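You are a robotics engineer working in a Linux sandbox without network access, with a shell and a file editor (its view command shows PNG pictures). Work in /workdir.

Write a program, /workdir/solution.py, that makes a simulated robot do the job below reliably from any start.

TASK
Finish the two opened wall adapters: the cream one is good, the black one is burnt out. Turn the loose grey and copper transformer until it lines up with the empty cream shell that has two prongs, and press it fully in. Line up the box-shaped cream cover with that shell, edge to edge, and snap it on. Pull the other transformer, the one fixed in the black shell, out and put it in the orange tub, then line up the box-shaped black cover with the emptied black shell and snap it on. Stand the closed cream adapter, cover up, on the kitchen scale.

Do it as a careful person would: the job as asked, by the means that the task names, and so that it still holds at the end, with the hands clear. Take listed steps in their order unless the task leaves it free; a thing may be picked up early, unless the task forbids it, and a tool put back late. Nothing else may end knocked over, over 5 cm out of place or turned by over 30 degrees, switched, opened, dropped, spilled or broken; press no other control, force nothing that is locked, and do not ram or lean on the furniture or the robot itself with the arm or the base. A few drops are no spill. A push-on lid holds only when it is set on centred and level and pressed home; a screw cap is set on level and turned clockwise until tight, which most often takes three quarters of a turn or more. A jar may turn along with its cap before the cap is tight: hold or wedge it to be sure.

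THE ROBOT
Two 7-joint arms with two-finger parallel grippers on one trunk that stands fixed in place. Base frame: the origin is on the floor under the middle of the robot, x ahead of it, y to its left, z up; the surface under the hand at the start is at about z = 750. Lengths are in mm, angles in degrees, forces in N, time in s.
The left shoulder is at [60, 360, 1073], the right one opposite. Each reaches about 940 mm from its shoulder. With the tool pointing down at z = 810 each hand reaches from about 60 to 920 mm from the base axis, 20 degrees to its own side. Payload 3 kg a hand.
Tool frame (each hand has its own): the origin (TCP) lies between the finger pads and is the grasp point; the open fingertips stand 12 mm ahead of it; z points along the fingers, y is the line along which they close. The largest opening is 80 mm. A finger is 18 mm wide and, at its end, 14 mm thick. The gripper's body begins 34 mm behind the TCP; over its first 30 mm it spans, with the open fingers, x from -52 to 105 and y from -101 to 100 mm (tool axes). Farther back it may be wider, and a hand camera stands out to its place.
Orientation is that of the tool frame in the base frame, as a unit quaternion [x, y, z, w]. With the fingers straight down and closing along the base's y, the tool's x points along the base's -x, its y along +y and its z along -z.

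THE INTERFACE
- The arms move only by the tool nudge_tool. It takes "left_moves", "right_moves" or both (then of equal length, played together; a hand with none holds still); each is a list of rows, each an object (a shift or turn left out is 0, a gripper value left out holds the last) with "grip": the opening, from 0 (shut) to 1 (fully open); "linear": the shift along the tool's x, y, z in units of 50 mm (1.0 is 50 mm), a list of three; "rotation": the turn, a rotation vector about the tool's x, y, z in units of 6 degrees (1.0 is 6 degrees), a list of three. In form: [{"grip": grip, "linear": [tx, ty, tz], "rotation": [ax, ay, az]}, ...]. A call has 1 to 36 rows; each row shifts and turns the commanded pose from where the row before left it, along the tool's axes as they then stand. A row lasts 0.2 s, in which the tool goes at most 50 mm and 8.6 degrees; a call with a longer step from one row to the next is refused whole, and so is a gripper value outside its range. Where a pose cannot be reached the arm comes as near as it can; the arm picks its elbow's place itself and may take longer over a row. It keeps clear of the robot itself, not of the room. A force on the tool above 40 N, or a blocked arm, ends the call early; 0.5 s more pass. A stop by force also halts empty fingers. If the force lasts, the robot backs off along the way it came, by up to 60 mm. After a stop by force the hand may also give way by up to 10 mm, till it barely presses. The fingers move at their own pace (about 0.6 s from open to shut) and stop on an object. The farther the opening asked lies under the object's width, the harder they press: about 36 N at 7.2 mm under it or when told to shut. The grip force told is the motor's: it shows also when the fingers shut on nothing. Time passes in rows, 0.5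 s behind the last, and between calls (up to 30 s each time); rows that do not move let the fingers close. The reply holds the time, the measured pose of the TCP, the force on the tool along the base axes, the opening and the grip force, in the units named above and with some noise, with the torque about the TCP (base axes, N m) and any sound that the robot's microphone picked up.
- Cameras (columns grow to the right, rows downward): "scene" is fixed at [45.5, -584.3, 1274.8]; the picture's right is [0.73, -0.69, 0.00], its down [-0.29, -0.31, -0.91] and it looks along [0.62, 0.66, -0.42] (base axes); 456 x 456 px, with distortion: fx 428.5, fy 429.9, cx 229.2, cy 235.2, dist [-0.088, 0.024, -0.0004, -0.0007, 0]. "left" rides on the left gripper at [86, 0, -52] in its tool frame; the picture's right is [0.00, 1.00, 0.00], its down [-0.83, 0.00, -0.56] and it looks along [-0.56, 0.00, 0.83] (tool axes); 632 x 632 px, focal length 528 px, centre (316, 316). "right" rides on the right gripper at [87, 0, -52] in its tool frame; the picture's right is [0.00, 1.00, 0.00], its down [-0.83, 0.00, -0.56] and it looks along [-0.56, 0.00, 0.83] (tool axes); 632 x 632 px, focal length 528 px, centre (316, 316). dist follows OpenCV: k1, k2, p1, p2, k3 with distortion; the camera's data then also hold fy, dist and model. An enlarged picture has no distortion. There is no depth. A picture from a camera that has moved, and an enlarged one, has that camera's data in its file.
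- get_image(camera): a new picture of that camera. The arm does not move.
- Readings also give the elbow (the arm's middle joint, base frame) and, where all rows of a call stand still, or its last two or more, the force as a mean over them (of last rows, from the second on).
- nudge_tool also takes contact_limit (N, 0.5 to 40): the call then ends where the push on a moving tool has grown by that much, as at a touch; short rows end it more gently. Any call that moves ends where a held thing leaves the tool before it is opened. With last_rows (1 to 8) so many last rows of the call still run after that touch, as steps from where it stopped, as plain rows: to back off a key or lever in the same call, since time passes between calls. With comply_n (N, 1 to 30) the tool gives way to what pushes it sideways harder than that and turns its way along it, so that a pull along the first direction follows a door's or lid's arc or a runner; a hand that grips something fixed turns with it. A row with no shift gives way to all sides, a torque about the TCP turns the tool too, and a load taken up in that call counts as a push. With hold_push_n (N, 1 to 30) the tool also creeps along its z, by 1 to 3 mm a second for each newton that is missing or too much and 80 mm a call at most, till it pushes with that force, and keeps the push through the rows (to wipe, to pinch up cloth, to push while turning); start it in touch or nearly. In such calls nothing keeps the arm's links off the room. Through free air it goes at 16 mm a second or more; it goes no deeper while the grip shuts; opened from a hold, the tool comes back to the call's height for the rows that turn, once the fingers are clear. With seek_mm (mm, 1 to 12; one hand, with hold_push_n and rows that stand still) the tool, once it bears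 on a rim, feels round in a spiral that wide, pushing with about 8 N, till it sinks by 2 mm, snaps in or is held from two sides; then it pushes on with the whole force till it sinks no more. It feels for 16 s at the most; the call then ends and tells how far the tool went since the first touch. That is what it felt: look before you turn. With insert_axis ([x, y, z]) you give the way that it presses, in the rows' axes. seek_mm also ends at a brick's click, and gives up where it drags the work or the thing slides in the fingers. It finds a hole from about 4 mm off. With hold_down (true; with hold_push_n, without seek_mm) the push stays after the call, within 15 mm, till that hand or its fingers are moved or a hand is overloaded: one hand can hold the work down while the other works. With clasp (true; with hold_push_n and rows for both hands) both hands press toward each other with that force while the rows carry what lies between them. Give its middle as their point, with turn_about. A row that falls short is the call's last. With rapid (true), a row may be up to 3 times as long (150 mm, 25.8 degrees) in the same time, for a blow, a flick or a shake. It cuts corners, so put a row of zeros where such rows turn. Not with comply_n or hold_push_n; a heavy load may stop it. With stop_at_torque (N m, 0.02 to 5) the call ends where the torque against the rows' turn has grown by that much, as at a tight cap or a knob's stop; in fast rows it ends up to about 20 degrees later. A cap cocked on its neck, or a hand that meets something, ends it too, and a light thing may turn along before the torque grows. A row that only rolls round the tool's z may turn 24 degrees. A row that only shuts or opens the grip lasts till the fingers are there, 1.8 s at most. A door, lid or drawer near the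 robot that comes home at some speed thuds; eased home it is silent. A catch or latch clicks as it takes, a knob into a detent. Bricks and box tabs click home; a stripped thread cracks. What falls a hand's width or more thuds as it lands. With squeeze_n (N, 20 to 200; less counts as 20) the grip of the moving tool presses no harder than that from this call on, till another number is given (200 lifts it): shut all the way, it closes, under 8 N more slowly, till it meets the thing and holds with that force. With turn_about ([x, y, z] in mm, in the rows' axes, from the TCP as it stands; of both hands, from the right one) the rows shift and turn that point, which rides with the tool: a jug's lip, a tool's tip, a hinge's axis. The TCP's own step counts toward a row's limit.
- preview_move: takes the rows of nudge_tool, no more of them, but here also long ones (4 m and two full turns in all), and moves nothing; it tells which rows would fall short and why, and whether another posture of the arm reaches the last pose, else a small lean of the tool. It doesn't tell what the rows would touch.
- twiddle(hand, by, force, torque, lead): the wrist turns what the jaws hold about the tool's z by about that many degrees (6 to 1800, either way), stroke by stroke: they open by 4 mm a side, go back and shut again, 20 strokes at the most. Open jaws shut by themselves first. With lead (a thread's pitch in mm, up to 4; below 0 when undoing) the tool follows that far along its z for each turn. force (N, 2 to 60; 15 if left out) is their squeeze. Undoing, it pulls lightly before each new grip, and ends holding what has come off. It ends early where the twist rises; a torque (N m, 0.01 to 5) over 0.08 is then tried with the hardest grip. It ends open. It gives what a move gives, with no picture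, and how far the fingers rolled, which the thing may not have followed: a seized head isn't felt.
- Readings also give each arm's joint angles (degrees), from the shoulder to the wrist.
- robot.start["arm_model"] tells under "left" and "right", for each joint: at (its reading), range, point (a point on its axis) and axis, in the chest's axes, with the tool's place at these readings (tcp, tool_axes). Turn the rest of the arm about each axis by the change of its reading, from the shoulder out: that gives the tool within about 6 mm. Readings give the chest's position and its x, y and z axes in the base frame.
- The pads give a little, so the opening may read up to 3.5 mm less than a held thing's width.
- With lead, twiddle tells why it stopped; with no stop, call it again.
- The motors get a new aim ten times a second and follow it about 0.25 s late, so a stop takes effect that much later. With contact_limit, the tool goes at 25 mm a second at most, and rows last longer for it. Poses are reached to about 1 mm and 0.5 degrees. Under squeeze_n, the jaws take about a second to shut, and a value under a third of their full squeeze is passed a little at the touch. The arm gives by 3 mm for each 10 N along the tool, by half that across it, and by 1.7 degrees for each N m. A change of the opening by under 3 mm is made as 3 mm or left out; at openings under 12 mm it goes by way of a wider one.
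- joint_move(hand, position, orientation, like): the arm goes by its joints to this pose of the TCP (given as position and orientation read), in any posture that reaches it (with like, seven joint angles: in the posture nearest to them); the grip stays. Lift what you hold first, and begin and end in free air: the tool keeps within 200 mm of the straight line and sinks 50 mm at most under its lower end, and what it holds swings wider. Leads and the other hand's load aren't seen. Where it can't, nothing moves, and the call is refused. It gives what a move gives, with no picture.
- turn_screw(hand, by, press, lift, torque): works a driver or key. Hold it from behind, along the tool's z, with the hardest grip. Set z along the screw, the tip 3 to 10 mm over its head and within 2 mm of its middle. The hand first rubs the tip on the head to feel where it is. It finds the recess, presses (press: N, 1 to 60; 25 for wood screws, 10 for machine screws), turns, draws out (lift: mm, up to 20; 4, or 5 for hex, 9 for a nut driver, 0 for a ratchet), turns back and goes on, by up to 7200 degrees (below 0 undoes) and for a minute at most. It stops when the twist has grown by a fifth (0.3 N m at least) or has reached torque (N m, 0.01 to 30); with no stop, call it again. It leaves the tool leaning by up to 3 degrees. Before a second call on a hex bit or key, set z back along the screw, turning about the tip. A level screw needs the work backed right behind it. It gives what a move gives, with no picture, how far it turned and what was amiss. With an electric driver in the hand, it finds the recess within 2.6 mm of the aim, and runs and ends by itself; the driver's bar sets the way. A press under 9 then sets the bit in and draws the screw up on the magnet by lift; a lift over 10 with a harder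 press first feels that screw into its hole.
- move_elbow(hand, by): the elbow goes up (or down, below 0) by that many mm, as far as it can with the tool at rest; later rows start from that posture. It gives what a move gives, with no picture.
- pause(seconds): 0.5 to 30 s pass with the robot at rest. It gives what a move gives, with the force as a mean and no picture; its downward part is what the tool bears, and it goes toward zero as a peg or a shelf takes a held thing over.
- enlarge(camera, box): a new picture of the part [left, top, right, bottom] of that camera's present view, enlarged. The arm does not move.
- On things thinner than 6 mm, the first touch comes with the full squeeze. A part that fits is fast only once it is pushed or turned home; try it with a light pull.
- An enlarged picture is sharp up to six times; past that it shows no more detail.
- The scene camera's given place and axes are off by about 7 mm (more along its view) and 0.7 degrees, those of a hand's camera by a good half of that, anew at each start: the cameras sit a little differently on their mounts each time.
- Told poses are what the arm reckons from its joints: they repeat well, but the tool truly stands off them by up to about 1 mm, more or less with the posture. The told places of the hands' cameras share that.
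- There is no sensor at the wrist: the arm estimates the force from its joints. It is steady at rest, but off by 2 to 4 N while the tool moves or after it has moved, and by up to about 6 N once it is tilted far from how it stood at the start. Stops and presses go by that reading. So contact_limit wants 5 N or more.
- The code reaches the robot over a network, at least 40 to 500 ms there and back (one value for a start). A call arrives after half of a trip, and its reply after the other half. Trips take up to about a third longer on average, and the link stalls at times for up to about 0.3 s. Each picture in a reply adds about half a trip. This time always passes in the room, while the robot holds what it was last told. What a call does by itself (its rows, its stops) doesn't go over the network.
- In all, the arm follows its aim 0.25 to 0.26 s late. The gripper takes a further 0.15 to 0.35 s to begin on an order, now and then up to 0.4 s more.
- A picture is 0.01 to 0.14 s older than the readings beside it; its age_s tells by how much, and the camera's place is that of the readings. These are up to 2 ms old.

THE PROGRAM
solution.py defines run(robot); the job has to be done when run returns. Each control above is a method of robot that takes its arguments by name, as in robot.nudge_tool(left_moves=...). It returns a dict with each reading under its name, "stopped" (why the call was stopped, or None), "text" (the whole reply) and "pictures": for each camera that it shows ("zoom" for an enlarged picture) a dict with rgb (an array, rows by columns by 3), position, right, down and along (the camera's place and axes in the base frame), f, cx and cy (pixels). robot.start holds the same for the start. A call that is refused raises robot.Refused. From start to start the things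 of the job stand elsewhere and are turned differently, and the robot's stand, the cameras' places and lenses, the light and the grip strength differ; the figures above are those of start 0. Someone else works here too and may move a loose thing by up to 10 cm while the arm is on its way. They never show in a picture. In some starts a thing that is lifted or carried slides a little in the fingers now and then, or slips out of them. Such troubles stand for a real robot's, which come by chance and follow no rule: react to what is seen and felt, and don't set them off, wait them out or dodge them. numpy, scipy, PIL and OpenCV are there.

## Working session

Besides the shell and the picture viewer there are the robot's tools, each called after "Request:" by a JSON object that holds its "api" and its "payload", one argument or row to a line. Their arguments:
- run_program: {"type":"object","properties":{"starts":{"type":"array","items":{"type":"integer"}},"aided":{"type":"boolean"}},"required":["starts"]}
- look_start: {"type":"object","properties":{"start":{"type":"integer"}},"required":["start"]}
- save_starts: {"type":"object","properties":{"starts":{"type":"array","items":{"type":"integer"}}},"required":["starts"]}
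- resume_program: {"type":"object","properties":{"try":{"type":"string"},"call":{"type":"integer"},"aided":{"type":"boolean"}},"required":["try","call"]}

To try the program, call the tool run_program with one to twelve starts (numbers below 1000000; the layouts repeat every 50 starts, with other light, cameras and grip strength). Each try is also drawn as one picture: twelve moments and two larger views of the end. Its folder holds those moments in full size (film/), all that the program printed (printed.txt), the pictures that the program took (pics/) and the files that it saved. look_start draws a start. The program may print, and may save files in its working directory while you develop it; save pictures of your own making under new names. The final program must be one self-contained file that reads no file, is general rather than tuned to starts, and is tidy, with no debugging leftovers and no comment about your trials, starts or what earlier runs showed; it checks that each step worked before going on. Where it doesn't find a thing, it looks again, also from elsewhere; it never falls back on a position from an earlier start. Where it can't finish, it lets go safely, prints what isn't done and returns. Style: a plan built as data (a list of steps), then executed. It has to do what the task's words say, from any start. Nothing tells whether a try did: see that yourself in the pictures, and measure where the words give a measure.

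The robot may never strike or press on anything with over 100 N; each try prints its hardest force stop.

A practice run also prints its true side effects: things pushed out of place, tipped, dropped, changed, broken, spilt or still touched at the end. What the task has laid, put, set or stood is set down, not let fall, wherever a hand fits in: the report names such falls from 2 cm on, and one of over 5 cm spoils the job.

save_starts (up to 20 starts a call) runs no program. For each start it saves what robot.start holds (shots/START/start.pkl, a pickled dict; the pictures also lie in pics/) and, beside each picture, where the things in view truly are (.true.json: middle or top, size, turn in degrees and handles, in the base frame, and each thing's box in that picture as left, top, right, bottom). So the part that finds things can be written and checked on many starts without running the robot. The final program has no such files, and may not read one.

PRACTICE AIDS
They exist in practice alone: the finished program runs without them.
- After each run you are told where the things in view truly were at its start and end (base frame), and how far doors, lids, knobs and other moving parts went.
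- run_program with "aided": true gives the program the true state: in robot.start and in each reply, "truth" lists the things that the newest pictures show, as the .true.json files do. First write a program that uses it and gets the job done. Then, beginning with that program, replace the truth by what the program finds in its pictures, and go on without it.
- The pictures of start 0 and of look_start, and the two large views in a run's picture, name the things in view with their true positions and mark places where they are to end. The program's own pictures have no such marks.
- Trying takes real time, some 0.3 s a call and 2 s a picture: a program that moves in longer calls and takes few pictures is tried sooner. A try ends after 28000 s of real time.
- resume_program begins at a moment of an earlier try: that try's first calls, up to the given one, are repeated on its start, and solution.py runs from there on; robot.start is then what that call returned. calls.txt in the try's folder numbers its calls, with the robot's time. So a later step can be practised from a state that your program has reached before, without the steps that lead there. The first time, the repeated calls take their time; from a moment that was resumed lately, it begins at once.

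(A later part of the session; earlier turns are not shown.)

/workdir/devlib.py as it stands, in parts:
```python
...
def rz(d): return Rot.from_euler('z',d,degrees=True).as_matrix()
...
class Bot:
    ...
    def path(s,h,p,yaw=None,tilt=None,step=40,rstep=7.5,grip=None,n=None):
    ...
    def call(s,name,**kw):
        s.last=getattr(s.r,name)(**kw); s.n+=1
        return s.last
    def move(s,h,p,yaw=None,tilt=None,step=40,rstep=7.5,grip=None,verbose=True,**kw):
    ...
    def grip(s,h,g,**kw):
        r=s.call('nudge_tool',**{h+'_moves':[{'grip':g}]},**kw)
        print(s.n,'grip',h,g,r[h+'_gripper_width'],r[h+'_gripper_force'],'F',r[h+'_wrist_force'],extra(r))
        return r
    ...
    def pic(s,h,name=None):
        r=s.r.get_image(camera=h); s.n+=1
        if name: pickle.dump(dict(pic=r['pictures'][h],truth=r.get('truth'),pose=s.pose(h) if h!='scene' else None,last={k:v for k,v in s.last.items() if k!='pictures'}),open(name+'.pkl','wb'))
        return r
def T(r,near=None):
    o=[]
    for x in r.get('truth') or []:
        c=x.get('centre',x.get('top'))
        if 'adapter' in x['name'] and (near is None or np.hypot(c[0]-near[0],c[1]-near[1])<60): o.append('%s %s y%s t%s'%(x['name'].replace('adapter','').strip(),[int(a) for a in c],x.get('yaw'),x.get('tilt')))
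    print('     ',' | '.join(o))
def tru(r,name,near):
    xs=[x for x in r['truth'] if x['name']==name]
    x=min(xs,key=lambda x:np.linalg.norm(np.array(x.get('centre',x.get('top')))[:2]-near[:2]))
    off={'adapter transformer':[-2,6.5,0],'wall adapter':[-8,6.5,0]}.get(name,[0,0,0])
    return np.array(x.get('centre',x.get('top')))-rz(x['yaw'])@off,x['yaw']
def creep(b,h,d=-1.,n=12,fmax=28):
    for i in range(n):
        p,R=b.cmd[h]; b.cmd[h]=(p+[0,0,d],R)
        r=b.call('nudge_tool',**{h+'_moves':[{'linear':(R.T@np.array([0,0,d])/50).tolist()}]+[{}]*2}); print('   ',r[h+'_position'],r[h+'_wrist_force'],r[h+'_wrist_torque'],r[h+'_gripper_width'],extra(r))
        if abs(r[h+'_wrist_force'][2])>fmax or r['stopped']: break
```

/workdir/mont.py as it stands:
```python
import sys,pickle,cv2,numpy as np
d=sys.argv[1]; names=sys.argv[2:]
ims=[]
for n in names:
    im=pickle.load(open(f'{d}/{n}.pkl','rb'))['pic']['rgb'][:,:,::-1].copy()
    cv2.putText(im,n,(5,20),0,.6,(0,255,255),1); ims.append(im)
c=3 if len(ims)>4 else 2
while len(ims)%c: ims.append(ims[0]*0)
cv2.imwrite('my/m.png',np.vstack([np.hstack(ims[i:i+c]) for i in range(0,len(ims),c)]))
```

Request:
{"api": "run_program", "payload": {
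  "starts": [1,3,5,9,13,20],
  "aided": true
}}

```text
start 1: the program ran to its end; ended at 36 s after 19 calls; force stops 0; side effects: black adapter is still touched; black adapter core is still touched; picture: runs/008_start1/film.png
truly, at the start (base frame, mm): adapter transformer middle [461.0, -262.0, 769.0], turned 6.0 degrees; cream adapter shell top [660.0, -116.0, 753.0], turned 17.0 degrees; wall adapter middle [650.0, -112.0, 761.0], turned 17.0 degrees; adapter transformer middle [608.0, 73.0, 772.0], turned -90.0 degrees; copper tub middle [830.0, 310.0, 782.0], turned -88.0 degrees; wall adapter middle [607.0, 78.0, 761.0], turned -90.0 degrees; kitchen scale pan top [838.0, 100.0, 768.0], turned -90.0 degrees; adapter cover middle [600.0, 220.0, 765.0], turned -90.0 degrees; adapter cover middle [620.0, -320.0, 765.0], turned -90.0 degrees; kitchen scale tare button middle [734.0, 45.0, 769.0], slid to -0.0 (shut 0.0, open 2.0); bundled power cord middle [768.0, -102.0, 763.0], turned -90.0 degrees; kitchen scale middle [820.0, 100.0, 759.0], turned -90.0 degrees; small copper coil middle [870.0, 340.0, 760.0], turned -90.0 degrees; boards tub middle [834.0, 500.0, 782.0], turned -92.0 degrees
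truly, at the end (base frame, mm): adapter transformer middle [461.0, -262.0, 769.0], turned 6.0 degrees; cream adapter shell top [660.0, -116.0, 753.0], turned 17.0 degrees; wall adapter middle [650.0, -112.0, 761.0], turned 17.0 degrees; adapter transformer middle [608.0, 74.0, 774.0], turned -92.0 degrees; copper tub middle [830.0, 310.0, 782.0], turned -88.0 degrees; wall adapter middle [607.0, 79.0, 761.0], turned -91.0 degrees; kitchen scale pan top [838.0, 100.0, 768.0], turned -90.0 degrees; adapter cover middle [600.0, 220.0, 765.0], turned -90.0 degrees; kitchen scale middle [820.0, 100.0, 759.0], turned -90.0 degrees; bundled power cord middle [768.0, -102.0, 763.0], turned -90.0 degrees; power lead middle [864.0, -51.0, 767.0]; cord strain relief middle [919.0, -47.0, 818.0], turned -81.0 degrees; inner power wire middle [956.0, -50.0, 820.0]; adapter cover middle [620.0, -320.0, 765.0], turned -90.0 degrees; disc loader frame middle [1029.0, 167.0, 765.0], turned 47.0 degrees; slim hard drive middle [1044.0, 171.0, 788.0], turned 47.0 degrees
truly, parts that move: kitchen scale tare button slides from 0 (shut) to 2 (open) mm: -0 at the start, -0 to -0 on the way, -0 at the end
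1 mv l [670. 221. 936.] e [ 0.6  0.2 -0.5] 0.2 F [0.2, 0.8, 1.5] w 64.1 elb 1251 
2 mv r [538.  71. 837.] e [-0.3 -0.3  0.6] 0.3 F [0.0, -0.7, 0.4] w 80.0 elb 1299 
3 mv r [568.  71. 767.] e [ 0.  -0.2  0.4] 0.2 F [-1.1, 0.6, 1.6] w 80.0 elb 1244 
4 grip right 0 61.8 39.2 F [-1.1, 0.8, 0.9] 
5 mv l [646.  71. 846.] e [ 0.5  0.8 -0.5] 0.2 F [1.0, 0.6, 0.7] w 64.1 elb 1193 
6 mv l [610.  71. 786.] e [0.3 0.  0.2] 0.1 F [0.9, -0.1, 1.3] w 64.1 elb 1197 
7 grip left 0 46.1 38.6 F [1.4, -0.3, 4.3] 
      transformer [608, 73, 772] y-91.0 t0 | wall [607, 78, 761] y-91.0 t0
    [611.1, 71.2, 787.2] [0.2, -0.5, 2.1] [0.29, -0.2, 0.22] 46.1 
R [567.4, 70.9, 767.3] [-1.4, 1.9, 2.3]
    [611.2, 71.2, 787.2] [-0.2, 1.8, -0.2] [0.26, -0.21, 0.19] 46.1 
R [567.5, 70.9, 767.3] [-1.7, 1.1, 4.3]
    [611.2, 71.3, 787.3] [1.9, 0.3, -5.1] [0.33, -0.19, 0.2] 46.1 
R [567.5, 71.0, 767.3] [-3.3, 0.1, 8.5]
    [611.2, 71.6, 787.5] [2.0, 2.0, -7.3] [0.34, -0.21, 0.14] 46.1 
R [567.6, 71.3, 767.3] [-3.8, -0.4, 10.4]
    [610.8, 70.9, 791.4] [0.8, 0.0, -1.2] [0.18, -0.03, 0.21] 44.4 ['heard: pop']
      transformer [608, 74, 774] y-92.0 t1 | wall [607, 79, 761] y-91.0 t0

start 3: the program ran to its end; ended at 45 s after 33 calls; force stops 0; side effects: black adapter is still touched; picture: runs/008_start3/film.png
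truly, at the start (base frame, mm): adapter transformer middle [438.0, -120.0, 769.0], turned -154.0 degrees; cream adapter shell top [692.0, -280.0, 753.0], turned 3.0 degrees; wall adapter middle [684.0, -274.0, 761.0], turned 3.0 degrees; adapter transformer middle [558.0, 73.0, 772.0], turned -90.0 degrees; copper tub middle [780.0, 310.0, 782.0], turned -88.0 degrees; wall adapter middle [557.0, 78.0, 761.0], turned -90.0 degrees; kitchen scale pan top [788.0, 100.0, 768.0], turned -90.0 degrees; adapter cover middle [570.0, -320.0, 765.0], turned -90.0 degrees; adapter cover middle [550.0, 220.0, 765.0], turned -90.0 degrees; bundled power cord middle [718.0, -102.0, 763.0], turned -90.0 degrees; kitchen scale tare button middle [684.0, 45.0, 769.0], slid to -0.0 (shut 0.0, open 2.0); kitchen scale middle [770.0, 100.0, 759.0], turned -90.0 degrees; gold cable connector middle [823.0, -322.0, 756.0], turned -167.0 degrees; antenna cable end middle [860.0, -305.0, 761.0]
truly, at the end (base frame, mm): adapter transformer middle [438.0, -120.0, 769.0], turned -154.0 degrees; cream adapter shell top [692.0, -280.0, 753.0], turned 3.0 degrees; wall adapter middle [684.0, -274.0, 761.0], turned 3.0 degrees; adapter transformer middle [556.0, 74.0, 783.0], turned -91.0 degrees; copper tub middle [780.0, 310.0, 782.0], turned -88.0 degrees; wall adapter middle [558.0, 80.0, 772.0], turned -91.0 degrees; kitchen scale pan top [788.0, 100.0, 768.0], turned -90.0 degrees; adapter cover middle [550.0, 220.0, 765.0], turned -90.0 degrees; kitchen scale middle [770.0, 100.0, 759.0], turned -90.0 degrees; bundled power cord middle [718.0, -102.0, 763.0], turned -90.0 degrees; power lead middle [814.0, -51.0, 767.0]; cord strain relief middle [869.0, -47.0, 818.0], turned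 -81.0 degrees; small copper coil middle [820.0, 340.0, 760.0], turned -90.0 degrees; adapter cover middle [570.0, -320.0, 765.0], turned -90.0 degrees; disc loader frame middle [979.0, 167.0, 765.0], turned 47.0 degrees; slim hard drive middle [994.0, 171.0, 788.0], turned 47.0 degrees
truly, parts that move: kitchen scale tare button slides from 0 (shut) to 2 (open) mm: -0 at the start, -0 to -0 on the way, -0 at the end
1 mv l [620. 221. 936.] e [0.5 0.2 0.5] 0.3 F [0.4, -1.0, 0.7] w 64.0 elb 1299 
2 mv r [488.  71. 837.] e [ 0.  -0.2 -0.4] 0.3 F [-1.0, 0.6, 0.2] w 80.0 elb 1313 
3 mv r [518.  71. 767.] e [ 0.5 -0.2  0.1] 0.2 F [-0.7, 1.2, 2.1] w 80.0 elb 1262 
4 grip right 0 61.6 38.0 F [-0.8, 1.3, 2.0] 
5 mv l [596.  71. 846.] e [ 0.5  0.1 -0.5] 0.2 F [-1.5, 0.7, 1.7] w 64.0 elb 1246 
6 mv l [560.  71. 786.] e [ 0.1  0.  -0.1] 0.3 F [-1.0, -1.0, 1.6] w 64.0 elb 1242 
7 grip left 0 60.6 38.3 F [-0.6, -1.2, 1.5] 
      transformer [558, 74, 772] y-91.0 t0 | wall [557, 79, 761] y-91.0 t0
    [560.4, 70.6, 785.8] [0.1, -1.0, -1.7] [-0.07, -0.07, 0.18] 60.6 
R [517.8, 71.2, 767.2] [-0.5, 1.3, 4.4]
    [560.2, 71.3, 786.3] [0.9, 0.3, -7.9] [-0.05, -0.12, 0.17] 60.6 
R [517.7, 71.9, 767.4] [-1.9, 0.6, 8.7]
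    [559.8, 71.1, 787.1] [-1.1, -1.3, -8.7] [-0.03, -0.07, 0.17] 60.6 
R [517.5, 71.8, 767.4] [-0.7, 1.4, 9.8]
    [560.1, 71.0, 787.7] [0.8, 1.1, -9.9] [0.0, -0.09, 0.1] 60.6 
R [518.0, 71.8, 767.6] [-2.9, 0.1, 12.3]
    [560.0, 71.3, 788.8] [-0.4, -1.0, -11.6] [-0.09, -0.11, 0.11] 60.6 
R [518.0, 72.0, 767.6] [-2.4, 1.0, 14.7]
    [560.0, 71.2, 790.0] [-1.3, 1.1, -12.1] [-0.11, -0.09, 0.04] 60.6 
R [518.1, 72.1, 767.7] [-1.7, -0.3, 17.6]
    [560.1, 71.3, 791.5] [-1.1, 2.0, -10.6] [-0.2, -0.06, 0.05] 60.6 
R [518.4, 72.0, 767.8] [-1.2, -0.7, 19.5]
    [559.9, 71.1, 792.5] [-1.8, 2.4, -11.9] [-0.22, -0.05, 0.01] 60.6 
R [518.6, 71.9, 767.9] [0.2, -2.3, 22.4]
    [559.8, 71.3, 794.0] [-1.9, 2.9, -12.0] [-0.27, -0.02, -0.02] 60.6 
R [518.5, 72.1, 767.9] [-0.4, -3.3, 27.2]
    [559.4, 71.1, 795.2] [-2.0, 2.9, -11.7] [-0.33, 0.01, -0.01] 60.6 
R [518.6, 71.9, 768.0] [-1.0, -1.4, 29.5]
    [559.1, 71.4, 796.5] [-2.3, 3.2, -11.5] [-0.3, 0.0, -0.05] 60.6 
R [518.6, 72.2, 768.0] [-0.3, -3.7, 32.6]
    [559.0, 71.0, 797.8] [-3.7, 1.9, -11.9] [-0.3, -0.02, 0.04] 60.6 
R [518.8, 72.2, 767.9] [0.2, -0.9, 35.5]
      transformer [556, 74, 783] y-91.0 t14 | wall [558, 80, 772] y-91.0 t14

start 5: the program ran to its end; ended at 56 s after 33 calls; force stops 0; side effects: black adapter is still touched; black adapter core is still touched; picture: runs/008_start5/film.png
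truly, at the start (base frame, mm): adapter transformer middle [737.0, -241.0, 769.0], turned -165.0 degrees; cream adapter shell top [524.0, -165.0, 753.0], turned 55.0 degrees; wall adapter middle [514.0, -168.0, 761.0], turned 55.0 degrees; adapter transformer middle [608.0, 123.0, 772.0], turned -90.0 degrees; copper tub middle [830.0, 360.0, 782.0], turned -88.0 degrees; wall adapter middle [607.0, 128.0, 761.0], turned -90.0 degrees; kitchen scale pan top [838.0, 150.0, 768.0], turned -90.0 degrees; adapter cover middle [620.0, -270.0, 765.0], turned -90.0 degrees; adapter cover middle [600.0, 270.0, 765.0], turned -90.0 degrees; bundled power cord middle [768.0, -53.0, 763.0], turned -90.0 degrees; kitchen scale tare button middle [734.0, 95.0, 769.0], slid to -0.0 (shut 0.0, open 2.0); kitchen scale middle [820.0, 150.0, 759.0], turned -90.0 degrees; gold cable connector middle [873.0, -272.0, 756.0], turned -167.0 degrees
truly, at the end (base frame, mm): adapter transformer middle [737.0, -241.0, 769.0], turned -165.0 degrees; wall adapter middle [514.0, -168.0, 761.0], turned 55.0 degrees; adapter transformer middle [608.0, 126.0, 778.0], turned -92.0 degrees; copper tub middle [830.0, 360.0, 782.0], turned -88.0 degrees; wall adapter middle [609.0, 131.0, 766.0], turned -92.0 degrees; kitchen scale pan top [838.0, 150.0, 768.0], turned -90.0 degrees; adapter cover middle [600.0, 270.0, 765.0], turned -90.0 degrees; kitchen scale middle [820.0, 150.0, 759.0], turned -90.0 degrees; bundled power cord middle [768.0, -53.0, 763.0], turned -90.0 degrees; power lead middle [864.0, -1.0, 767.0]; cord strain relief middle [919.0, 3.0, 818.0], turned -81.0 degrees; small copper coil middle [870.0, 390.0, 760.0], turned -90.0 degrees; adapter cover middle [620.0, -270.0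, 765.0], turned -90.0 degrees; disc loader frame middle [1029.0, 217.0, 765.0], turned 47.0 degrees; slim hard drive middle [1044.0, 221.0, 788.0], turned 47.0 degrees
truly, parts that move: kitchen scale tare button slides from 0 (shut) to 2 (open) mm: -0 at the start, -0 to -0 on the way, -0 at the end
1 mv l [670. 271. 936.] e [ 0.1  0.1 -0.3] 0.3 F [-0.9, -1.4, -0.5] w 64.1 elb 1260 
2 mv r [538. 121. 837.] e [-0.4  0.5 -0.3] 0.2 F [-2.6, 1.4, -2.4] w 79.9 elb 1279 
3 mv r [568. 121. 767.] e [-0.7  0.6 -0.2] 0.2 F [-3.2, 1.4, -1.6] w 79.9 elb 1225 
4 grip right 0 61.9 30.4 F [-2.7, 0.9, -2.0] 
5 mv l [646. 121. 846.] e [ 0.2 -0.3  0. ] 0.2 F [0.8, 1.4, -0.7] w 64.1 elb 1214 
6 mv l [610. 121. 786.] e [-0.1 -0.4 -0.2] 0.4 F [-0.4, -0.4, -0.1] w 64.1 elb 1215 
7 grip left 0 45.4 29.2 F [1.7, 1.3, 2.5] 
      transformer [608, 124, 772] y-91.0 t0 | wall [607, 129, 761] y-91.0 t0
    [611.5, 121.5, 787.7] [0.3, 3.2, 1.6] [0.12, -0.08, 0.0] 45.1 
R [566.9, 121.3, 767.0] [-1.4, 1.2, -0.7]
    [610.9, 121.2, 788.0] [2.4, 3.1, -2.6] [0.2, -0.03, -0.07] 45.1 
R [566.4, 121.2, 767.0] [-3.1, 0.5, 1.3]
    [610.5, 121.5, 788.3] [3.4, 3.3, -4.6] [0.22, -0.03, -0.03] 45.1 
R [566.3, 121.7, 767.1] [-4.5, -0.9, 3.0]
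    [610.2, 122.0, 788.7] [3.5, 4.0, -7.1] [0.31, -0.01, -0.04] 44.9 
R [566.1, 122.0, 766.9] [-4.9, -1.1, 7.0]
    [610.3, 122.0, 789.5] [4.1, 3.7, -7.9] [0.31, -0.01, -0.02] 44.9 
R [566.3, 122.4, 767.0] [-4.9, -2.5, 10.1]
    [609.9, 121.9, 790.0] [2.8, 3.6, -8.9] [0.23, 0.03, 0.04] 44.6 
R [566.2, 122.4, 767.0] [-4.3, -2.9, 12.3]
    [609.7, 121.8, 790.9] [3.2, 3.8, -9.0] [0.18, 0.08, -0.01] 44.6 
R [566.4, 122.8, 767.1] [-5.0, -3.3, 15.3]
    [609.3, 121.9, 791.6] [3.4, 4.0, -9.1] [0.12, -0.01, -0.02] 44.4 
R [566.4, 123.1, 767.1] [-5.4, -4.1, 17.2]
    [609.5, 122.6, 792.2] [2.2, 3.4, -10.6] [0.09, -0.04, -0.05] 44.4 
R [566.5, 123.5, 767.0] [-5.5, -3.9, 20.6]
    [608.9, 122.3, 793.4] [3.3, 5.3, -12.2] [0.0, -0.09, -0.2] 44.4 
R [566.7, 123.6, 767.1] [-7.5, -4.9, 22.0]
    [609.0, 122.8, 794.3] [2.9, 3.2, -12.3] [0.0, -0.19, -0.19] 44.4 
R [567.1, 123.9, 767.3] [-5.6, -4.0, 23.5]
    [608.9, 122.7, 794.9] [2.0, 4.9, -12.4] [-0.04, -0.18, -0.23] 44.4 
R [567.4, 124.0, 767.3] [-4.0, -3.0, 26.6]
      transformer [608, 126, 778] y-92.0 t7 | wall [609, 131, 766] y-92.0 t7

start 9: the program ran to its end; ended at 51 s after 33 calls; force stops 0; side effects: adapter core is still touched; black adapter is still touched; black adapter core is still touched; picture: runs/008_start9/film.png
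truly, at the start (base frame, mm): adapter transformer middle [445.0, -20.0, 769.0], turned 157.0 degrees; cream adapter shell top [750.0, -390.0, 753.0], turned -100.0 degrees; wall adapter middle [758.0, -383.0, 761.0], turned -100.0 degrees; adapter transformer middle [608.0, 23.0, 772.0], turned -90.0 degrees; copper tub middle [830.0, 260.0, 782.0], turned -88.0 degrees; wall adapter middle [607.0, 28.0, 761.0], turned -90.0 degrees; kitchen scale pan top [838.0, 50.0, 768.0], turned -90.0 degrees; adapter cover middle [620.0, -370.0, 765.0], turned -90.0 degrees; adapter cover middle [600.0, 170.0, 765.0], turned -90.0 degrees; bundled power cord middle [768.0, -153.0, 763.0], turned -90.0 degrees; kitchen scale tare button middle [734.0, -5.0, 769.0], slid to -0.0 (shut 0.0, open 2.0)
truly, at the end (base frame, mm): adapter transformer middle [445.0, -20.0, 769.0], turned 156.0 degrees; wall adapter middle [758.0, -383.0, 761.0], turned -100.0 degrees; adapter transformer middle [607.0, 24.0, 782.0], turned -91.0 degrees; copper tub middle [830.0, 260.0, 782.0], turned -88.0 degrees; wall adapter middle [608.0, 29.0, 770.0], turned -91.0 degrees; kitchen scale pan top [838.0, 50.0, 768.0], turned -90.0 degrees; adapter cover middle [600.0, 170.0, 765.0], turned -90.0 degrees; kitchen scale middle [820.0, 50.0, 759.0], turned -90.0 degrees; bundled power cord middle [768.0, -153.0, 763.0], turned -90.0 degrees; power lead middle [864.0, -101.0, 767.0]; cord strain relief middle [919.0, -97.0, 818.0], turned -81.0 degrees; small copper coil middle [870.0, 290.0, 760.0], turned -90.0 degrees; adapter cover middle [620.0, -370.0, 765.0], turned -90.0 degrees; disc loader frame middle [1029.0, 117.0, 765.0], turned 47.0 degrees; slim hard drive middle [1044.0, 121.0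, 788.0], turned 47.0 degrees
truly, parts that move: kitchen scale tare button slides from 0 (shut) to 2 (open) mm: -0 at the start, -0 to -0 on the way, -0 at the end
1 mv l [670. 171. 936.] e [-0.3  0.3 -0.1] 0.2 F [-1.6, 1.2, 1.8] w 64.1 elb 1243 
2 mv r [538.  21. 837.] e [-0.2  0.6  0. ] 0.3 F [-0.1, 1.4, 0.4] w 79.9 elb 1313 
3 mv r [568.  21. 767.] e [-10.5   0.9  23.7] 0.4 F [-1.6, -0.1, 1.7] w 79.9 elb 1279 ["stopped in row 2 (right hand): the force on the tool changed by as much as was asked; the commanded pose now lies on the row's line, as far along as t"]
4 grip right 0 0.0 26.5 F [-0.9, 0.4, 0.8] 
5 mv l [646.  21. 846.] e [-0.3 -0.2  0.1] 0.3 F [-0.2, 1.4, 0.2] w 64.1 elb 1170 
6 mv l [610.  21. 786.] e [0.6 0.2 0.8] 0.2 F [-0.2, 1.5, 3.9] w 63.9 elb 1180 
7 grip left 0 45.9 34.1 F [1.1, 0.2, 5.6] 
      transformer [607, 23, 772] y-91.0 t0 | wall [606, 28, 761] y-91.0 t0
    [611.1, 20.9, 787.2] [-1.1, 1.1, 4.3] [-0.09, -0.18, 0.17] 45.9 
R [556.8, 21.5, 790.0] [-0.4, 0.3, 2.0]
    [611.0, 21.0, 787.2] [-0.4, 0.9, -1.3] [-0.1, -0.23, 0.17] 45.9 
R [556.8, 21.4, 789.5] [0.2, 0.6, 3.4]
    [610.7, 20.9, 788.3] [-1.0, 1.1, -2.1] [-0.18, -0.24, 0.04] 45.9 
R [556.7, 21.3, 789.0] [0.0, 0.0, 5.6]
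    [610.6, 20.9, 789.7] [-0.5, 2.0, -3.3] [-0.28, -0.01, 0.3] 45.9 
R [556.9, 21.1, 788.2] [0.1, -0.5, 7.4]
    [610.7, 20.8, 790.6] [1.6, 0.4, -4.1] [-0.08, -0.02, 0.16] 45.9 
R [556.8, 21.5, 787.1] [-2.1, -2.1, 7.4]
    [610.2, 20.8, 791.2] [0.1, 1.5, -4.6] [-0.33, -0.13, 0.05] 45.9 
R [556.6, 22.0, 786.0] [0.7, 0.2, 8.1]
    [610.7, 21.6, 793.0] [-0.5, 1.0, -4.1] [-0.28, -0.22, 0.28] 45.7 
R [556.5, 21.5, 785.1] [0.2, 0.7, 8.8]
    [610.5, 21.3, 794.0] [-1.3, 1.8, -3.6] [-0.1, -0.22, -0.01] 45.7 
R [556.9, 21.3, 784.5] [-0.1, 0.1, 8.5]
    [610.4, 21.2, 795.1] [-0.5, 1.6, -3.5] [-0.07, -0.16, 0.0] 45.7 
R [556.9, 21.3, 784.3] [0.9, -1.1, 10.3]
    [610.2, 21.4, 796.4] [-2.9, 0.8, -3.0] [-0.05, 0.05, 0.15] 45.9 
R [556.9, 21.4, 784.1] [-0.5, -0.1, 12.6]
    [610.4, 21.1, 797.1] [-1.2, 2.8, -3.9] [-0.09, 0.0, 0.04] 45.7 
R [557.4, 21.6, 783.7] [-1.6, -1.2, 14.5]
    [610.1, 21.6, 798.4] [-3.1, 2.3, -5.6] [-0.08, 0.05, 0.12] 45.7 
R [557.5, 21.9, 783.5] [-1.2, -1.2, 16.5]
      transformer [607, 24, 782] y-91.0 t12 | wall [608, 29, 770] y-91.0 t12

start 13: the program ran to its end; ended at 37 s after 21 calls; force stops 0; side effects: black adapter is still touched; black adapter core is still touched; picture: runs/008_start13/film.png
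truly, at the start (base frame, mm): adapter transformer middle [470.0, -178.0, 769.0], turned 90.0 degrees; cream adapter shell top [712.0, -256.0, 753.0], turned 38.0 degrees; wall adapter middle [702.0, -256.0, 761.0], turned 38.0 degrees; adapter transformer middle [558.0, 123.0, 772.0], turned -90.0 degrees; copper tub middle [780.0, 360.0, 782.0], turned -88.0 degrees; wall adapter middle [557.0, 128.0, 761.0], turned -90.0 degrees; kitchen scale pan top [788.0, 150.0, 768.0], turned -90.0 degrees; adapter cover middle [550.0, 270.0, 765.0], turned -90.0 degrees; adapter cover middle [570.0, -270.0, 765.0], turned -90.0 degrees; kitchen scale tare button middle [684.0, 95.0, 769.0], slid to -0.0 (shut 0.0, open 2.0); kitchen scale middle [770.0, 150.0, 759.0], turned -90.0 degrees; small copper coil middle [820.0, 390.0, 760.0], turned -90.0 degrees; cord strain relief middle [869.0, 3.0, 818.0], turned -81.0 degrees; bundled power cord middle [718.0, -52.0, 763.0], turned -90.0 degrees; power lead middle [814.0, -1.0, 767.0]; inner power wire middle [906.0, 0.0, 820.0]
truly, at the end (base frame, mm): adapter transformer middle [470.0, -178.0, 769.0], turned 90.0 degrees; cream adapter shell top [712.0, -256.0, 753.0], turned 38.0 degrees; wall adapter middle [702.0, -256.0, 761.0], turned 38.0 degrees; adapter transformer middle [558.0, 123.0, 777.0], turned -92.0 degrees; copper tub middle [780.0, 360.0, 782.0], turned -88.0 degrees; wall adapter middle [557.0, 130.0, 761.0], turned -90.0 degrees; kitchen scale pan top [788.0, 150.0, 768.0], turned -90.0 degrees; adapter cover middle [550.0, 270.0, 765.0], turned -90.0 degrees; kitchen scale middle [770.0, 150.0, 759.0], turned -90.0 degrees; bundled power cord middle [718.0, -52.0, 763.0], turned -90.0 degrees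; power lead middle [814.0, -1.0, 767.0]; cord strain relief middle [869.0, 3.0, 818.0], turned -81.0 degrees; small copper coil middle [820.0, 390.0, 760.0], turned -90.0 degrees; disc loader frame middle [979.0, 217.0, 765.0], turned 47.0 degrees; slim hard drive middle [994.0, 221.0, 788.0], turned 47.0 degrees
truly, parts that move: kitchen scale tare button slides from 0 (shut) to 2 (open) mm: -0 at the start, -0 to -0 on the way, -0 at the end
1 mv l [620. 271. 936.] e [ 0.4 -0.1 -0.1] 0.4 F [1.6, 0.2, 1.1] w 64.0 elb 1302 
2 mv r [488. 121. 837.] e [ 0.   0.3 -0.2] 0.2 F [0.1, 0.3, -1.2] w 80.0 elb 1295 
3 mv r [518. 121. 767.] e [0.  0.1 0.2] 0.1 F [0.6, 1.0, 0.5] w 80.0 elb 1244 
4 grip right 0 61.8 35.0 F [0.7, 0.9, 0.5] 
5 mv l [596. 121. 846.] e [-0.1  0.2 -0.1] 0.1 F [1.3, 2.6, 0.1] w 64.0 elb 1256 
6 mv l [560. 121. 786.] e [-0.4 -0.3  0.1] 0.4 F [1.8, -0.2, -1.9] w 64.0 elb 1250 
7 grip left 0 60.6 34.5 F [1.6, 0.2, -0.5] 
      transformer [558, 124, 772] y-90.0 t0 | wall [557, 129, 761] y-90.0 t0
    [560.5, 121.5, 787.2] [1.0, 1.6, -3.3] [-0.14, 0.23, -0.02] 45.9 
R [517.3, 121.1, 767.3] [0.6, -0.1, 0.9]
    [560.7, 121.1, 787.5] [0.3, 1.7, -7.9] [-0.01, 0.08, -0.09] 45.9 
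R [517.5, 120.6, 767.4] [0.7, -1.3, 4.3]
    [560.9, 121.3, 787.6] [1.8, 1.5, -10.5] [0.01, 0.16, -0.11] 45.9 
R [517.8, 120.9, 767.4] [-0.3, -2.1, 7.2]
    [560.5, 122.0, 788.1] [3.4, 4.7, -12.8] [-0.09, 0.12, -0.13] 45.9 
R [517.4, 121.5, 767.5] [-1.0, -3.5, 9.9]
    [560.1, 122.2, 788.7] [4.4, 4.4, -13.7] [0.07, 0.14, -0.22] 45.9 
R [517.6, 122.0, 767.5] [-0.7, -3.8, 11.8]
    [560.2, 120.3, 793.8] [-2.0, 1.5, -1.8] [-0.15, 0.23, 0.09] 44.5 ['heard: pop']
      transformer [558, 123, 777] y-92.0 t4 | wall [557, 130, 761] y-90.0 t1

start 20: the program ran to its end; ended at 50 s after 33 calls; force stops 0; side effects: black adapter is still touched; black adapter core is still touched; picture: runs/008_start20/film.png
truly, at the start (base frame, mm): adapter transformer middle [480.0, -311.0, 769.0], turned 56.0 degrees; cream adapter shell top [720.0, -268.0, 753.0], turned -159.0 degrees; wall adapter middle [730.0, -271.0, 761.0], turned -159.0 degrees; adapter transformer middle [608.0, 73.0, 772.0], turned -90.0 degrees; copper tub middle [830.0, 310.0, 782.0], turned -88.0 degrees; wall adapter middle [607.0, 78.0, 761.0], turned -90.0 degrees; kitchen scale pan top [838.0, 100.0, 768.0], turned -90.0 degrees; adapter cover middle [600.0, 220.0, 765.0], turned -90.0 degrees; adapter cover middle [620.0, -320.0, 765.0], turned -90.0 degrees; kitchen scale tare button middle [734.0, 45.0, 769.0], slid to -0.0 (shut 0.0, open 2.0); kitchen scale middle [820.0, 100.0, 759.0], turned -90.0 degrees
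truly, at the end (base frame, mm): adapter transformer middle [480.0, -311.0, 769.0], turned 56.0 degrees; wall adapter middle [730.0, -271.0, 761.0], turned -159.0 degrees; adapter transformer middle [608.0, 74.0, 778.0], turned -92.0 degrees; copper tub middle [830.0, 310.0, 782.0], turned -88.0 degrees; wall adapter middle [609.0, 79.0, 767.0], turned -92.0 degrees; kitchen scale pan top [838.0, 100.0, 768.0], turned -90.0 degrees; adapter cover middle [600.0, 220.0, 765.0], turned -90.0 degrees; kitchen scale middle [820.0, 100.0, 759.0], turned -90.0 degrees; bundled power cord middle [768.0, -103.0, 763.0], turned -90.0 degrees; power lead middle [864.0, -51.0, 767.0]; cord strain relief middle [919.0, -47.0, 818.0], turned -81.0 degrees; small copper coil middle [870.0, 340.0, 760.0], turned -90.0 degrees; disc loader frame middle [1029.0, 167.0, 765.0], turned 47.0 degrees; slim hard drive middle [1044.0, 171.0, 788.0], turned 47.0 degrees
truly, parts that move: kitchen scale tare button slides from 0 (shut) to 2 (open) mm: -0 at the start, -0 to -0 on the way, -0 at the end
1 mv l [670. 221. 936.] e [-0.2  0.4  0. ] 0.1 F [-0.2, -1.8, 0.7] w 64.0 elb 1255 
2 mv r [538.  71. 837.] e [-0.3  0.1  0.4] 0.2 F [-0.6, -1.1, 2.9] w 79.9 elb 1296 
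3 mv r [568.  71. 767.] e [0.2 0.  0.4] 0.2 F [-1.4, -1.1, 2.3] w 79.9 elb 1243 
4 grip right 0 61.7 42.6 F [-1.3, -1.0, 2.4] 
5 mv l [646.  71. 846.] e [-0.2 -0.3 -0.3] 0.1 F [0.4, -1.7, 1.2] w 64.0 elb 1198 
6 mv l [610.  71. 786.] e [-0.2  0.  -0.3] 0.1 F [-0.5, -0.7, 1.4] w 64.0 elb 1202 
7 grip left 0 60.7 42.9 F [-0.7, -0.8, 1.5] 
      transformer [608, 73, 772] y-90.0 t0 | wall [607, 78, 761] y-90.0 t0
    [610.3, 71.0, 785.9] [-0.2, -0.6, -1.4] [0.1, -0.11, 0.0] 60.7 
R [567.6, 71.0, 767.5] [-1.4, -1.6, 5.1]
    [610.3, 71.1, 789.5] [-2.7, -2.4, 3.8] [0.78, -0.05, 0.26] 44.6 ['stopped in row 2 (left hand): the held thing left the tool; the commanded pose is now the measured one']
R [567.5, 70.9, 767.7] [0.2, 0.2, 3.4]
    [610.3, 71.2, 789.6] [-3.2, -4.8, 0.9] [0.94, -0.03, 0.05] 44.2 
R [567.5, 71.4, 767.7] [0.6, 0.6, 4.8]
    [610.1, 71.5, 790.0] [-0.5, -4.0, -6.0] [0.47, -0.12, -0.01] 44.2 
R [567.4, 71.8, 767.7] [-2.0, -1.2, 10.0]
    [610.2, 71.7, 790.4] [-1.5, -4.2, -6.0] [0.81, 0.03, -0.25] 44.2 
R [567.8, 72.3, 767.4] [0.0, 0.2, 10.6]
    [610.3, 71.3, 791.1] [-2.1, -2.3, -8.7] [0.71, 0.05, -0.36] 44.2 
R [568.0, 72.1, 767.5] [0.0, -1.2, 13.2]
    [609.9, 71.3, 792.0] [1.2, -2.4, -9.8] [0.58, 0.02, -0.38] 44.2 
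R [568.1, 72.3, 767.6] [-1.7, -1.5, 14.9]
    [610.2, 71.4, 792.6] [-1.7, -0.9, -12.7] [0.5, -0.01, -0.46] 44.2 
R [568.3, 72.2, 767.8] [-1.0, -2.1, 17.2]
    [609.7, 71.4, 793.6] [-1.8, -1.3, -13.8] [0.5, 0.07, -0.34] 44.2 
R [568.4, 72.3, 767.8] [-1.0, -1.6, 20.8]
    [609.4, 71.5, 795.0] [-1.4, -0.5, -14.6] [0.44, 0.05, -0.32] 44.2 
R [568.5, 72.4, 767.9] [-1.5, -2.6, 23.2]
    [609.4, 71.1, 795.9] [-1.5, 0.4, -14.3] [0.46, 0.08, -0.32] 44.2 
R [568.6, 72.6, 768.1] [-0.9, -2.9, 25.5]
    [609.5, 71.1, 796.8] [-3.0, -0.1, -14.7] [0.42, 0.06, -0.31] 44.2 
R [569.1, 72.6, 768.1] [-0.5, -2.0, 27.4]
      transformer [608, 74, 778] y-92.0 t7 | wall [609, 79, 767] y-92.0 t7
```

```bash
cd /workdir; cat > solution.py <<'E'
import sys; sys.path.insert(0,'/workdir')
from devlib import *
def run(robot):
    out=sys.stdout; sys.stdout=open('log.txt','w')
    b=Bot(robot)
    c=min([x for x in robot.start['truth'] if x['name']=='adapter transformer'],key=lambda x:-x['centre'][2])
    c,_=tru(robot.start,'adapter transformer',np.array(c['centre'])); c[2]=750; c[0]-=1; c[1]-=1
    b.move('left',c+[0,0,90],0,0,grip=.8)
    b.move('left',c+[0,0,37],0,0,contact_limit=8)
    b.grip('left',0)
    b.move('left',c+[0,0,45]); b.move('left',c+[0,0,45],35,0); b.move('left',c+[0,0,37],step=4); b.grip('left',.8)
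    b.move('left',c+[0,0,100])
    Q=rz(35)
    H=c+Q@[-14,0,17]; P=c+Q@[10,0,39]
    b.move('left',P+Q@[60,0,70],35,55); b.pic('left','pre')
    b.move('right',H+Q@[-40,0,80],35,-28,grip=1); b.pic('right','preh')
    b.move('right',H+Q@[-20,0,38],35,-28)
    b.move('right',H,35,-28,contact_limit=8)
    b.grip('right',0)
    b.move('left',P+Q@[30,0,25])
    b.move('left',P,35,55,contact_limit=8)
    b.grip('left',0); b.call('pause',seconds=1)
    T(b.pic('left','g'),c); b.pic('right','g2'); b.pic('scene','sc')
    f0=b.last['left_wrist_force'][2]; f=0
    b.move('right',b.cmd['right'][0]+[0,0,-4])
    for i in range(16):
        if b.last['right_wrist_force'][2]<30: b.move('right',b.cmd['right'][0]+[0,0,-1.],verbose=False)
        creep(b,'left',1.2,1,99)
        if 'pop' in b.last['text']: break
        f=b.last['left_wrist_force'][2]-f0
        print('R',b.last['right_position'],b.last['right_wrist_force'])
    T(b.pic('left'),c)
    sys.stdout.flush(); sys.stdout=out
    print('RESULT',i,round(f,1),b.last['left_gripper_width'],b.last['left_gripper_force']); T(b.pic('left'),c)
E
```

```text
(no output)
```

Request:
{"api": "run_program", "payload": {
  "starts": [3,5,20],
  "aided": true
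}}

```text
start 3: the program ran to its end; ended at 37 s after 31 calls; force stops 0; side effects: black adapter is still touched; black adapter core is still touched; picture: runs/009_start3/film.png
truly, at the start (base frame, mm): adapter transformer middle [438.0, -120.0, 769.0], turned -154.0 degrees; cream adapter shell top [692.0, -280.0, 753.0], turned 3.0 degrees; wall adapter middle [684.0, -274.0, 761.0], turned 3.0 degrees; adapter transformer middle [558.0, 73.0, 772.0], turned -90.0 degrees; copper tub middle [780.0, 310.0, 782.0], turned -88.0 degrees; wall adapter middle [557.0, 78.0, 761.0], turned -90.0 degrees; kitchen scale pan top [788.0, 100.0, 768.0], turned -90.0 degrees; adapter cover middle [570.0, -320.0, 765.0], turned -90.0 degrees; adapter cover middle [550.0, 220.0, 765.0], turned -90.0 degrees; bundled power cord middle [718.0, -102.0, 763.0], turned -90.0 degrees; kitchen scale tare button middle [684.0, 45.0, 769.0], slid to -0.0 (shut 0.0, open 2.0); kitchen scale middle [770.0, 100.0, 759.0], turned -90.0 degrees; gold cable connector middle [823.0, -322.0, 756.0], turned -167.0 degrees; antenna cable end middle [860.0, -305.0, 761.0]
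truly, at the end (base frame, mm): adapter transformer middle [438.0, -120.0, 769.0], turned -154.0 degrees; cream adapter shell top [692.0, -280.0, 753.0], turned 3.0 degrees; wall adapter middle [684.0, -274.0, 761.0], turned 3.0 degrees; adapter transformer middle [555.0, 77.0, 775.0], turned -54.0 degrees; copper tub middle [780.0, 310.0, 782.0], turned -88.0 degrees; wall adapter middle [552.0, 81.0, 761.0], turned -55.0 degrees; kitchen scale pan top [788.0, 100.0, 768.0], turned -90.0 degrees; adapter cover middle [550.0, 220.0, 765.0], turned -90.0 degrees; kitchen scale middle [770.0, 100.0, 759.0], turned -90.0 degrees; bundled power cord middle [718.0, -102.0, 763.0], turned -90.0 degrees; small copper coil middle [820.0, 340.0, 760.0], turned -90.0 degrees; disc loader frame middle [979.0, 167.0, 765.0], turned 47.0 degrees; slim hard drive middle [994.0, 171.0, 788.0], turned 47.0 degrees
truly, parts that move: kitchen scale tare button slides from 0 (shut) to 2 (open) mm: -0 at the start, -0 to -0 on the way, -0 at the end
RESULT 2 -5.4 43.9 37.9
      transformer [555, 77, 775] y-54.0 t3 | wall [552, 81, 761] y-55.0 t0

start 5: the program ran to its end; ended at 85 s after 57 calls; force stops 0; side effects: black adapter was pushed out of place; black adapter is still touched; black adapter core is still touched; picture: runs/009_start5/film.png
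truly, at the start (base frame, mm): adapter transformer middle [737.0, -241.0, 769.0], turned -165.0 degrees; cream adapter shell top [524.0, -165.0, 753.0], turned 55.0 degrees; wall adapter middle [514.0, -168.0, 761.0], turned 55.0 degrees; adapter transformer middle [608.0, 123.0, 772.0], turned -90.0 degrees; copper tub middle [830.0, 360.0, 782.0], turned -88.0 degrees; wall adapter middle [607.0, 128.0, 761.0], turned -90.0 degrees; kitchen scale pan top [838.0, 150.0, 768.0], turned -90.0 degrees; adapter cover middle [620.0, -270.0, 765.0], turned -90.0 degrees; adapter cover middle [600.0, 270.0, 765.0], turned -90.0 degrees; bundled power cord middle [768.0, -53.0, 763.0], turned -90.0 degrees; kitchen scale tare button middle [734.0, 95.0, 769.0], slid to -0.0 (shut 0.0, open 2.0); kitchen scale middle [820.0, 150.0, 759.0], turned -90.0 degrees; gold cable connector middle [873.0, -272.0, 756.0], turned -167.0 degrees
truly, at the end (base frame, mm): adapter transformer middle [737.0, -241.0, 769.0], turned -165.0 degrees; cream adapter shell top [524.0, -165.0, 753.0], turned 55.0 degrees; wall adapter middle [514.0, -168.0, 761.0], turned 55.0 degrees; adapter transformer middle [607.0, 129.0, 789.0], turned -55.0 degrees; copper tub middle [830.0, 360.0, 782.0], turned -88.0 degrees; wall adapter middle [602.0, 135.0, 761.0], turned -54.0 degrees; kitchen scale pan top [838.0, 150.0, 768.0], turned -90.0 degrees; kitchen scale tare button middle [734.0, 95.0, 769.0], slid to -0.0 (shut 0.0, open 2.0); adapter cover middle [600.0, 270.0, 765.0], turned -90.0 degrees; kitchen scale middle [820.0, 150.0, 759.0], turned -90.0 degrees; bundled power cord middle [768.0, -53.0, 763.0], turned -90.0 degrees; small copper coil middle [870.0, 390.0, 760.0], turned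 -90.0 degrees; disc loader frame middle [1029.0, 217.0, 765.0], turned 47.0 degrees; slim hard drive middle [1044.0, 221.0, 788.0], turned 47.0 degrees
truly, parts that move: kitchen scale tare button slides from 0 (shut) to 2 (open) mm: -0 at the start, -0 to -0 on the way, -0 at the end
RESULT 15 -8.0 43.9 29.7
      transformer [607, 129, 789] y-55.0 t18 | wall [602, 135, 761] y-54.0 t0

start 20: the program ran to its end; ended at 56 s after 43 calls; force stops 1, the hardest at 43 N; side effects: black adapter is still touched; black adapter core is still touched; picture: runs/009_start20/film.png
truly, at the start (base frame, mm): adapter transformer middle [480.0, -311.0, 769.0], turned 56.0 degrees; cream adapter shell top [720.0, -268.0, 753.0], turned -159.0 degrees; wall adapter middle [730.0, -271.0, 761.0], turned -159.0 degrees; adapter transformer middle [608.0, 73.0, 772.0], turned -90.0 degrees; copper tub middle [830.0, 310.0, 782.0], turned -88.0 degrees; wall adapter middle [607.0, 78.0, 761.0], turned -90.0 degrees; kitchen scale pan top [838.0, 100.0, 768.0], turned -90.0 degrees; adapter cover middle [600.0, 220.0, 765.0], turned -90.0 degrees; adapter cover middle [620.0, -320.0, 765.0], turned -90.0 degrees; kitchen scale tare button middle [734.0, 45.0, 769.0], slid to -0.0 (shut 0.0, open 2.0); kitchen scale middle [820.0, 100.0, 759.0], turned -90.0 degrees
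truly, at the end (base frame, mm): adapter transformer middle [605.0, 76.0, 779.0], turned -55.0 degrees; copper tub middle [830.0, 310.0, 782.0], turned -88.0 degrees; wall adapter middle [602.0, 82.0, 761.0], turned -55.0 degrees; kitchen scale pan top [838.0, 100.0, 768.0], turned -90.0 degrees; adapter cover middle [600.0, 220.0, 765.0], turned -90.0 degrees; kitchen scale middle [820.0, 100.0, 759.0], turned -90.0 degrees; bundled power cord middle [768.0, -103.0, 763.0], turned -90.0 degrees; small copper coil middle [870.0, 340.0, 760.0], turned -90.0 degrees; adapter cover middle [620.0, -320.0, 765.0], turned -90.0 degrees; disc loader frame middle [1029.0, 167.0, 765.0], turned 47.0 degrees; slim hard drive middle [1044.0, 171.0, 788.0], turned 47.0 degrees
truly, parts that move: kitchen scale tare button slides from 0 (shut) to 2 (open) mm: -0 at the start, -0 to -0 on the way, -0 at the end
RESULT 8 -20.2 43.9 43.0
      transformer [605, 76, 779] y-55.0 t4 | wall [602, 82, 761] y-55.0 t0
```

```bash
cd /workdir; sed -n '9,50p' runs/009_start5/log.txt | cut -c1-150 | grep -v '^R'; echo; sed -n '12,50p' runs/009_start20/log.txt | cut -c1-190 | tail -9; python3 mont.py runs/009_start5 pre preh g g2
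```

```text
9 mv l [658. 160. 859.] e [-0.8 -0.8  0.6] 0.4 F [-1.4, -0.5, 0.1] w 63.8 elb 1174 
11 mv r [556.  89. 847.] e [ 0.6 -0.6  0.3] 0.4 F [-1.0, 3.2, -3.0] w 79.9 elb 1290 
13 mv r [573. 100. 805.] e [-0.1  0.4  0.6] 0.2 F [-1.1, 1.0, -2.5] w 79.9 elb 1255 
14 mv r [589. 112. 767.] e [-0.5  0.2  0. ] 0.2 F [-2.8, 3.0, -1.3] w 79.9 elb 1218 
15 grip right 0 61.7 30.0 F [-2.3, 2.8, -1.4] 
16 mv l [633. 143. 814.] e [-0.6 -0.1  0.4] 0.3 F [-0.8, -0.9, 0.2] w 63.8 elb 1174 
17 mv l [609. 126. 789.] e [-1.4  0.1 -0.5] 0.3 F [0.3, -0.5, -0.4] w 63.8 elb 1181 
18 grip left 0 45.8 29.7 F [-1.2, 2.1, 0.5] 
      transformer [605, 127, 772] y-55.0 t0 | wall [601, 131, 761] y-55.0 t0
23 mv r [589. 112. 763.] e [-0.  -0.6  4.1] 0.2 F [-2.5, -2.6, 6.7] w 61.7 elb 1218 
    [607.9, 126.8, 789.0] [0.0, 1.6, -3.1] [0.15, -0.03, -0.18] 45.8 
    [607.6, 127.3, 789.1] [1.0, 3.3, -5.2] [0.05, 0.14, -0.15] 45.8 
    [607.5, 127.2, 789.4] [1.8, 3.2, -7.5] [0.18, 0.03, -0.11] 45.8 
    [607.7, 127.2, 792.4] [1.4, 2.3, -3.6] [-0.07, -0.16, -0.06] 43.9 
    [607.3, 124.7, 793.9] [-0.5, 0.1, -3.9] [-0.14, -0.04, 0.04] 43.9 
    [608.1, 125.2, 795.6] [-0.2, -0.7, -3.8] [-0.12, -0.07, -0.05] 43.9 
    [607.6, 125.1, 796.4] [0.0, -0.8, -3.7] [-0.09, -0.11, -0.1] 43.9 
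    [608.0, 125.4, 797.5] [1.1, -0.3, -6.3] [-0.08, -0.2, -0.08] 43.9 
    [607.8, 125.4, 798.2] [2.1, 0.3, -8.5] [0.0, -0.24, -0.03] 43.9 
    [607.9, 125.5, 799.9] [2.0, 0.2, -8.5] [-0.04, -0.17, -0.1] 43.9 
    [607.6, 125.5, 800.4] [2.1, 0.5, -9.1] [0.02, -0.26, -0.09] 43.9 
    [607.6, 125.7, 802.5] [1.9, 0.9, -10.1] [0.0, -0.14, -0.05] 43.9 
    [607.4, 125.5, 803.1] [0.1, -0.4, -9.3] [-0.01, -0.12, -0.07] 43.9 
    [607.3, 125.6, 805.0] [2.5, 0.5, -9.3] [-0.09, -0.13, -0.09] 43.9 
    [607.2, 125.4, 805.9] [0.4, -0.8, -8.3] [-0.12, -0.11, -0.12] 43.9 
    [607.4, 125.6, 807.1] [2.5, -0.3, -8.2] [-0.08, -0.21, -0.01] 43.9 

R [589.3, 63.0, 767.3] [-6.2, -4.6, 19.4]
    [608.4, 76.7, 791.9] [3.9, -0.9, -14.9] [0.47, 0.02, -0.1] 43.9 
R [589.2, 63.1, 767.5] [-5.9, -4.1, 22.3]
    [608.1, 77.0, 792.4] [4.1, -0.9, -14.9] [0.43, 0.01, -0.07] 43.9 
R [589.1, 63.4, 767.7] [-5.8, -4.7, 24.8]
    [607.9, 77.4, 792.9] [3.7, 0.2, -17.5] [0.45, 0.04, -0.12] 43.9 
R [589.0, 63.7, 768.3] [-6.5, -5.1, 27.3]
    [607.8, 74.8, 797.2] [0.8, -2.1, -2.5] [0.34, 0.08, 0.12] 43.9 ['heard: pop', 'stops so far: 1, the hardest at 43 N', 'stopped in row 3 (right hand): the force on the tool passed its lim
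      transformer [605, 76, 779] y-55.0 t4 | wall [602, 82, 761] y-55.0 t0
```

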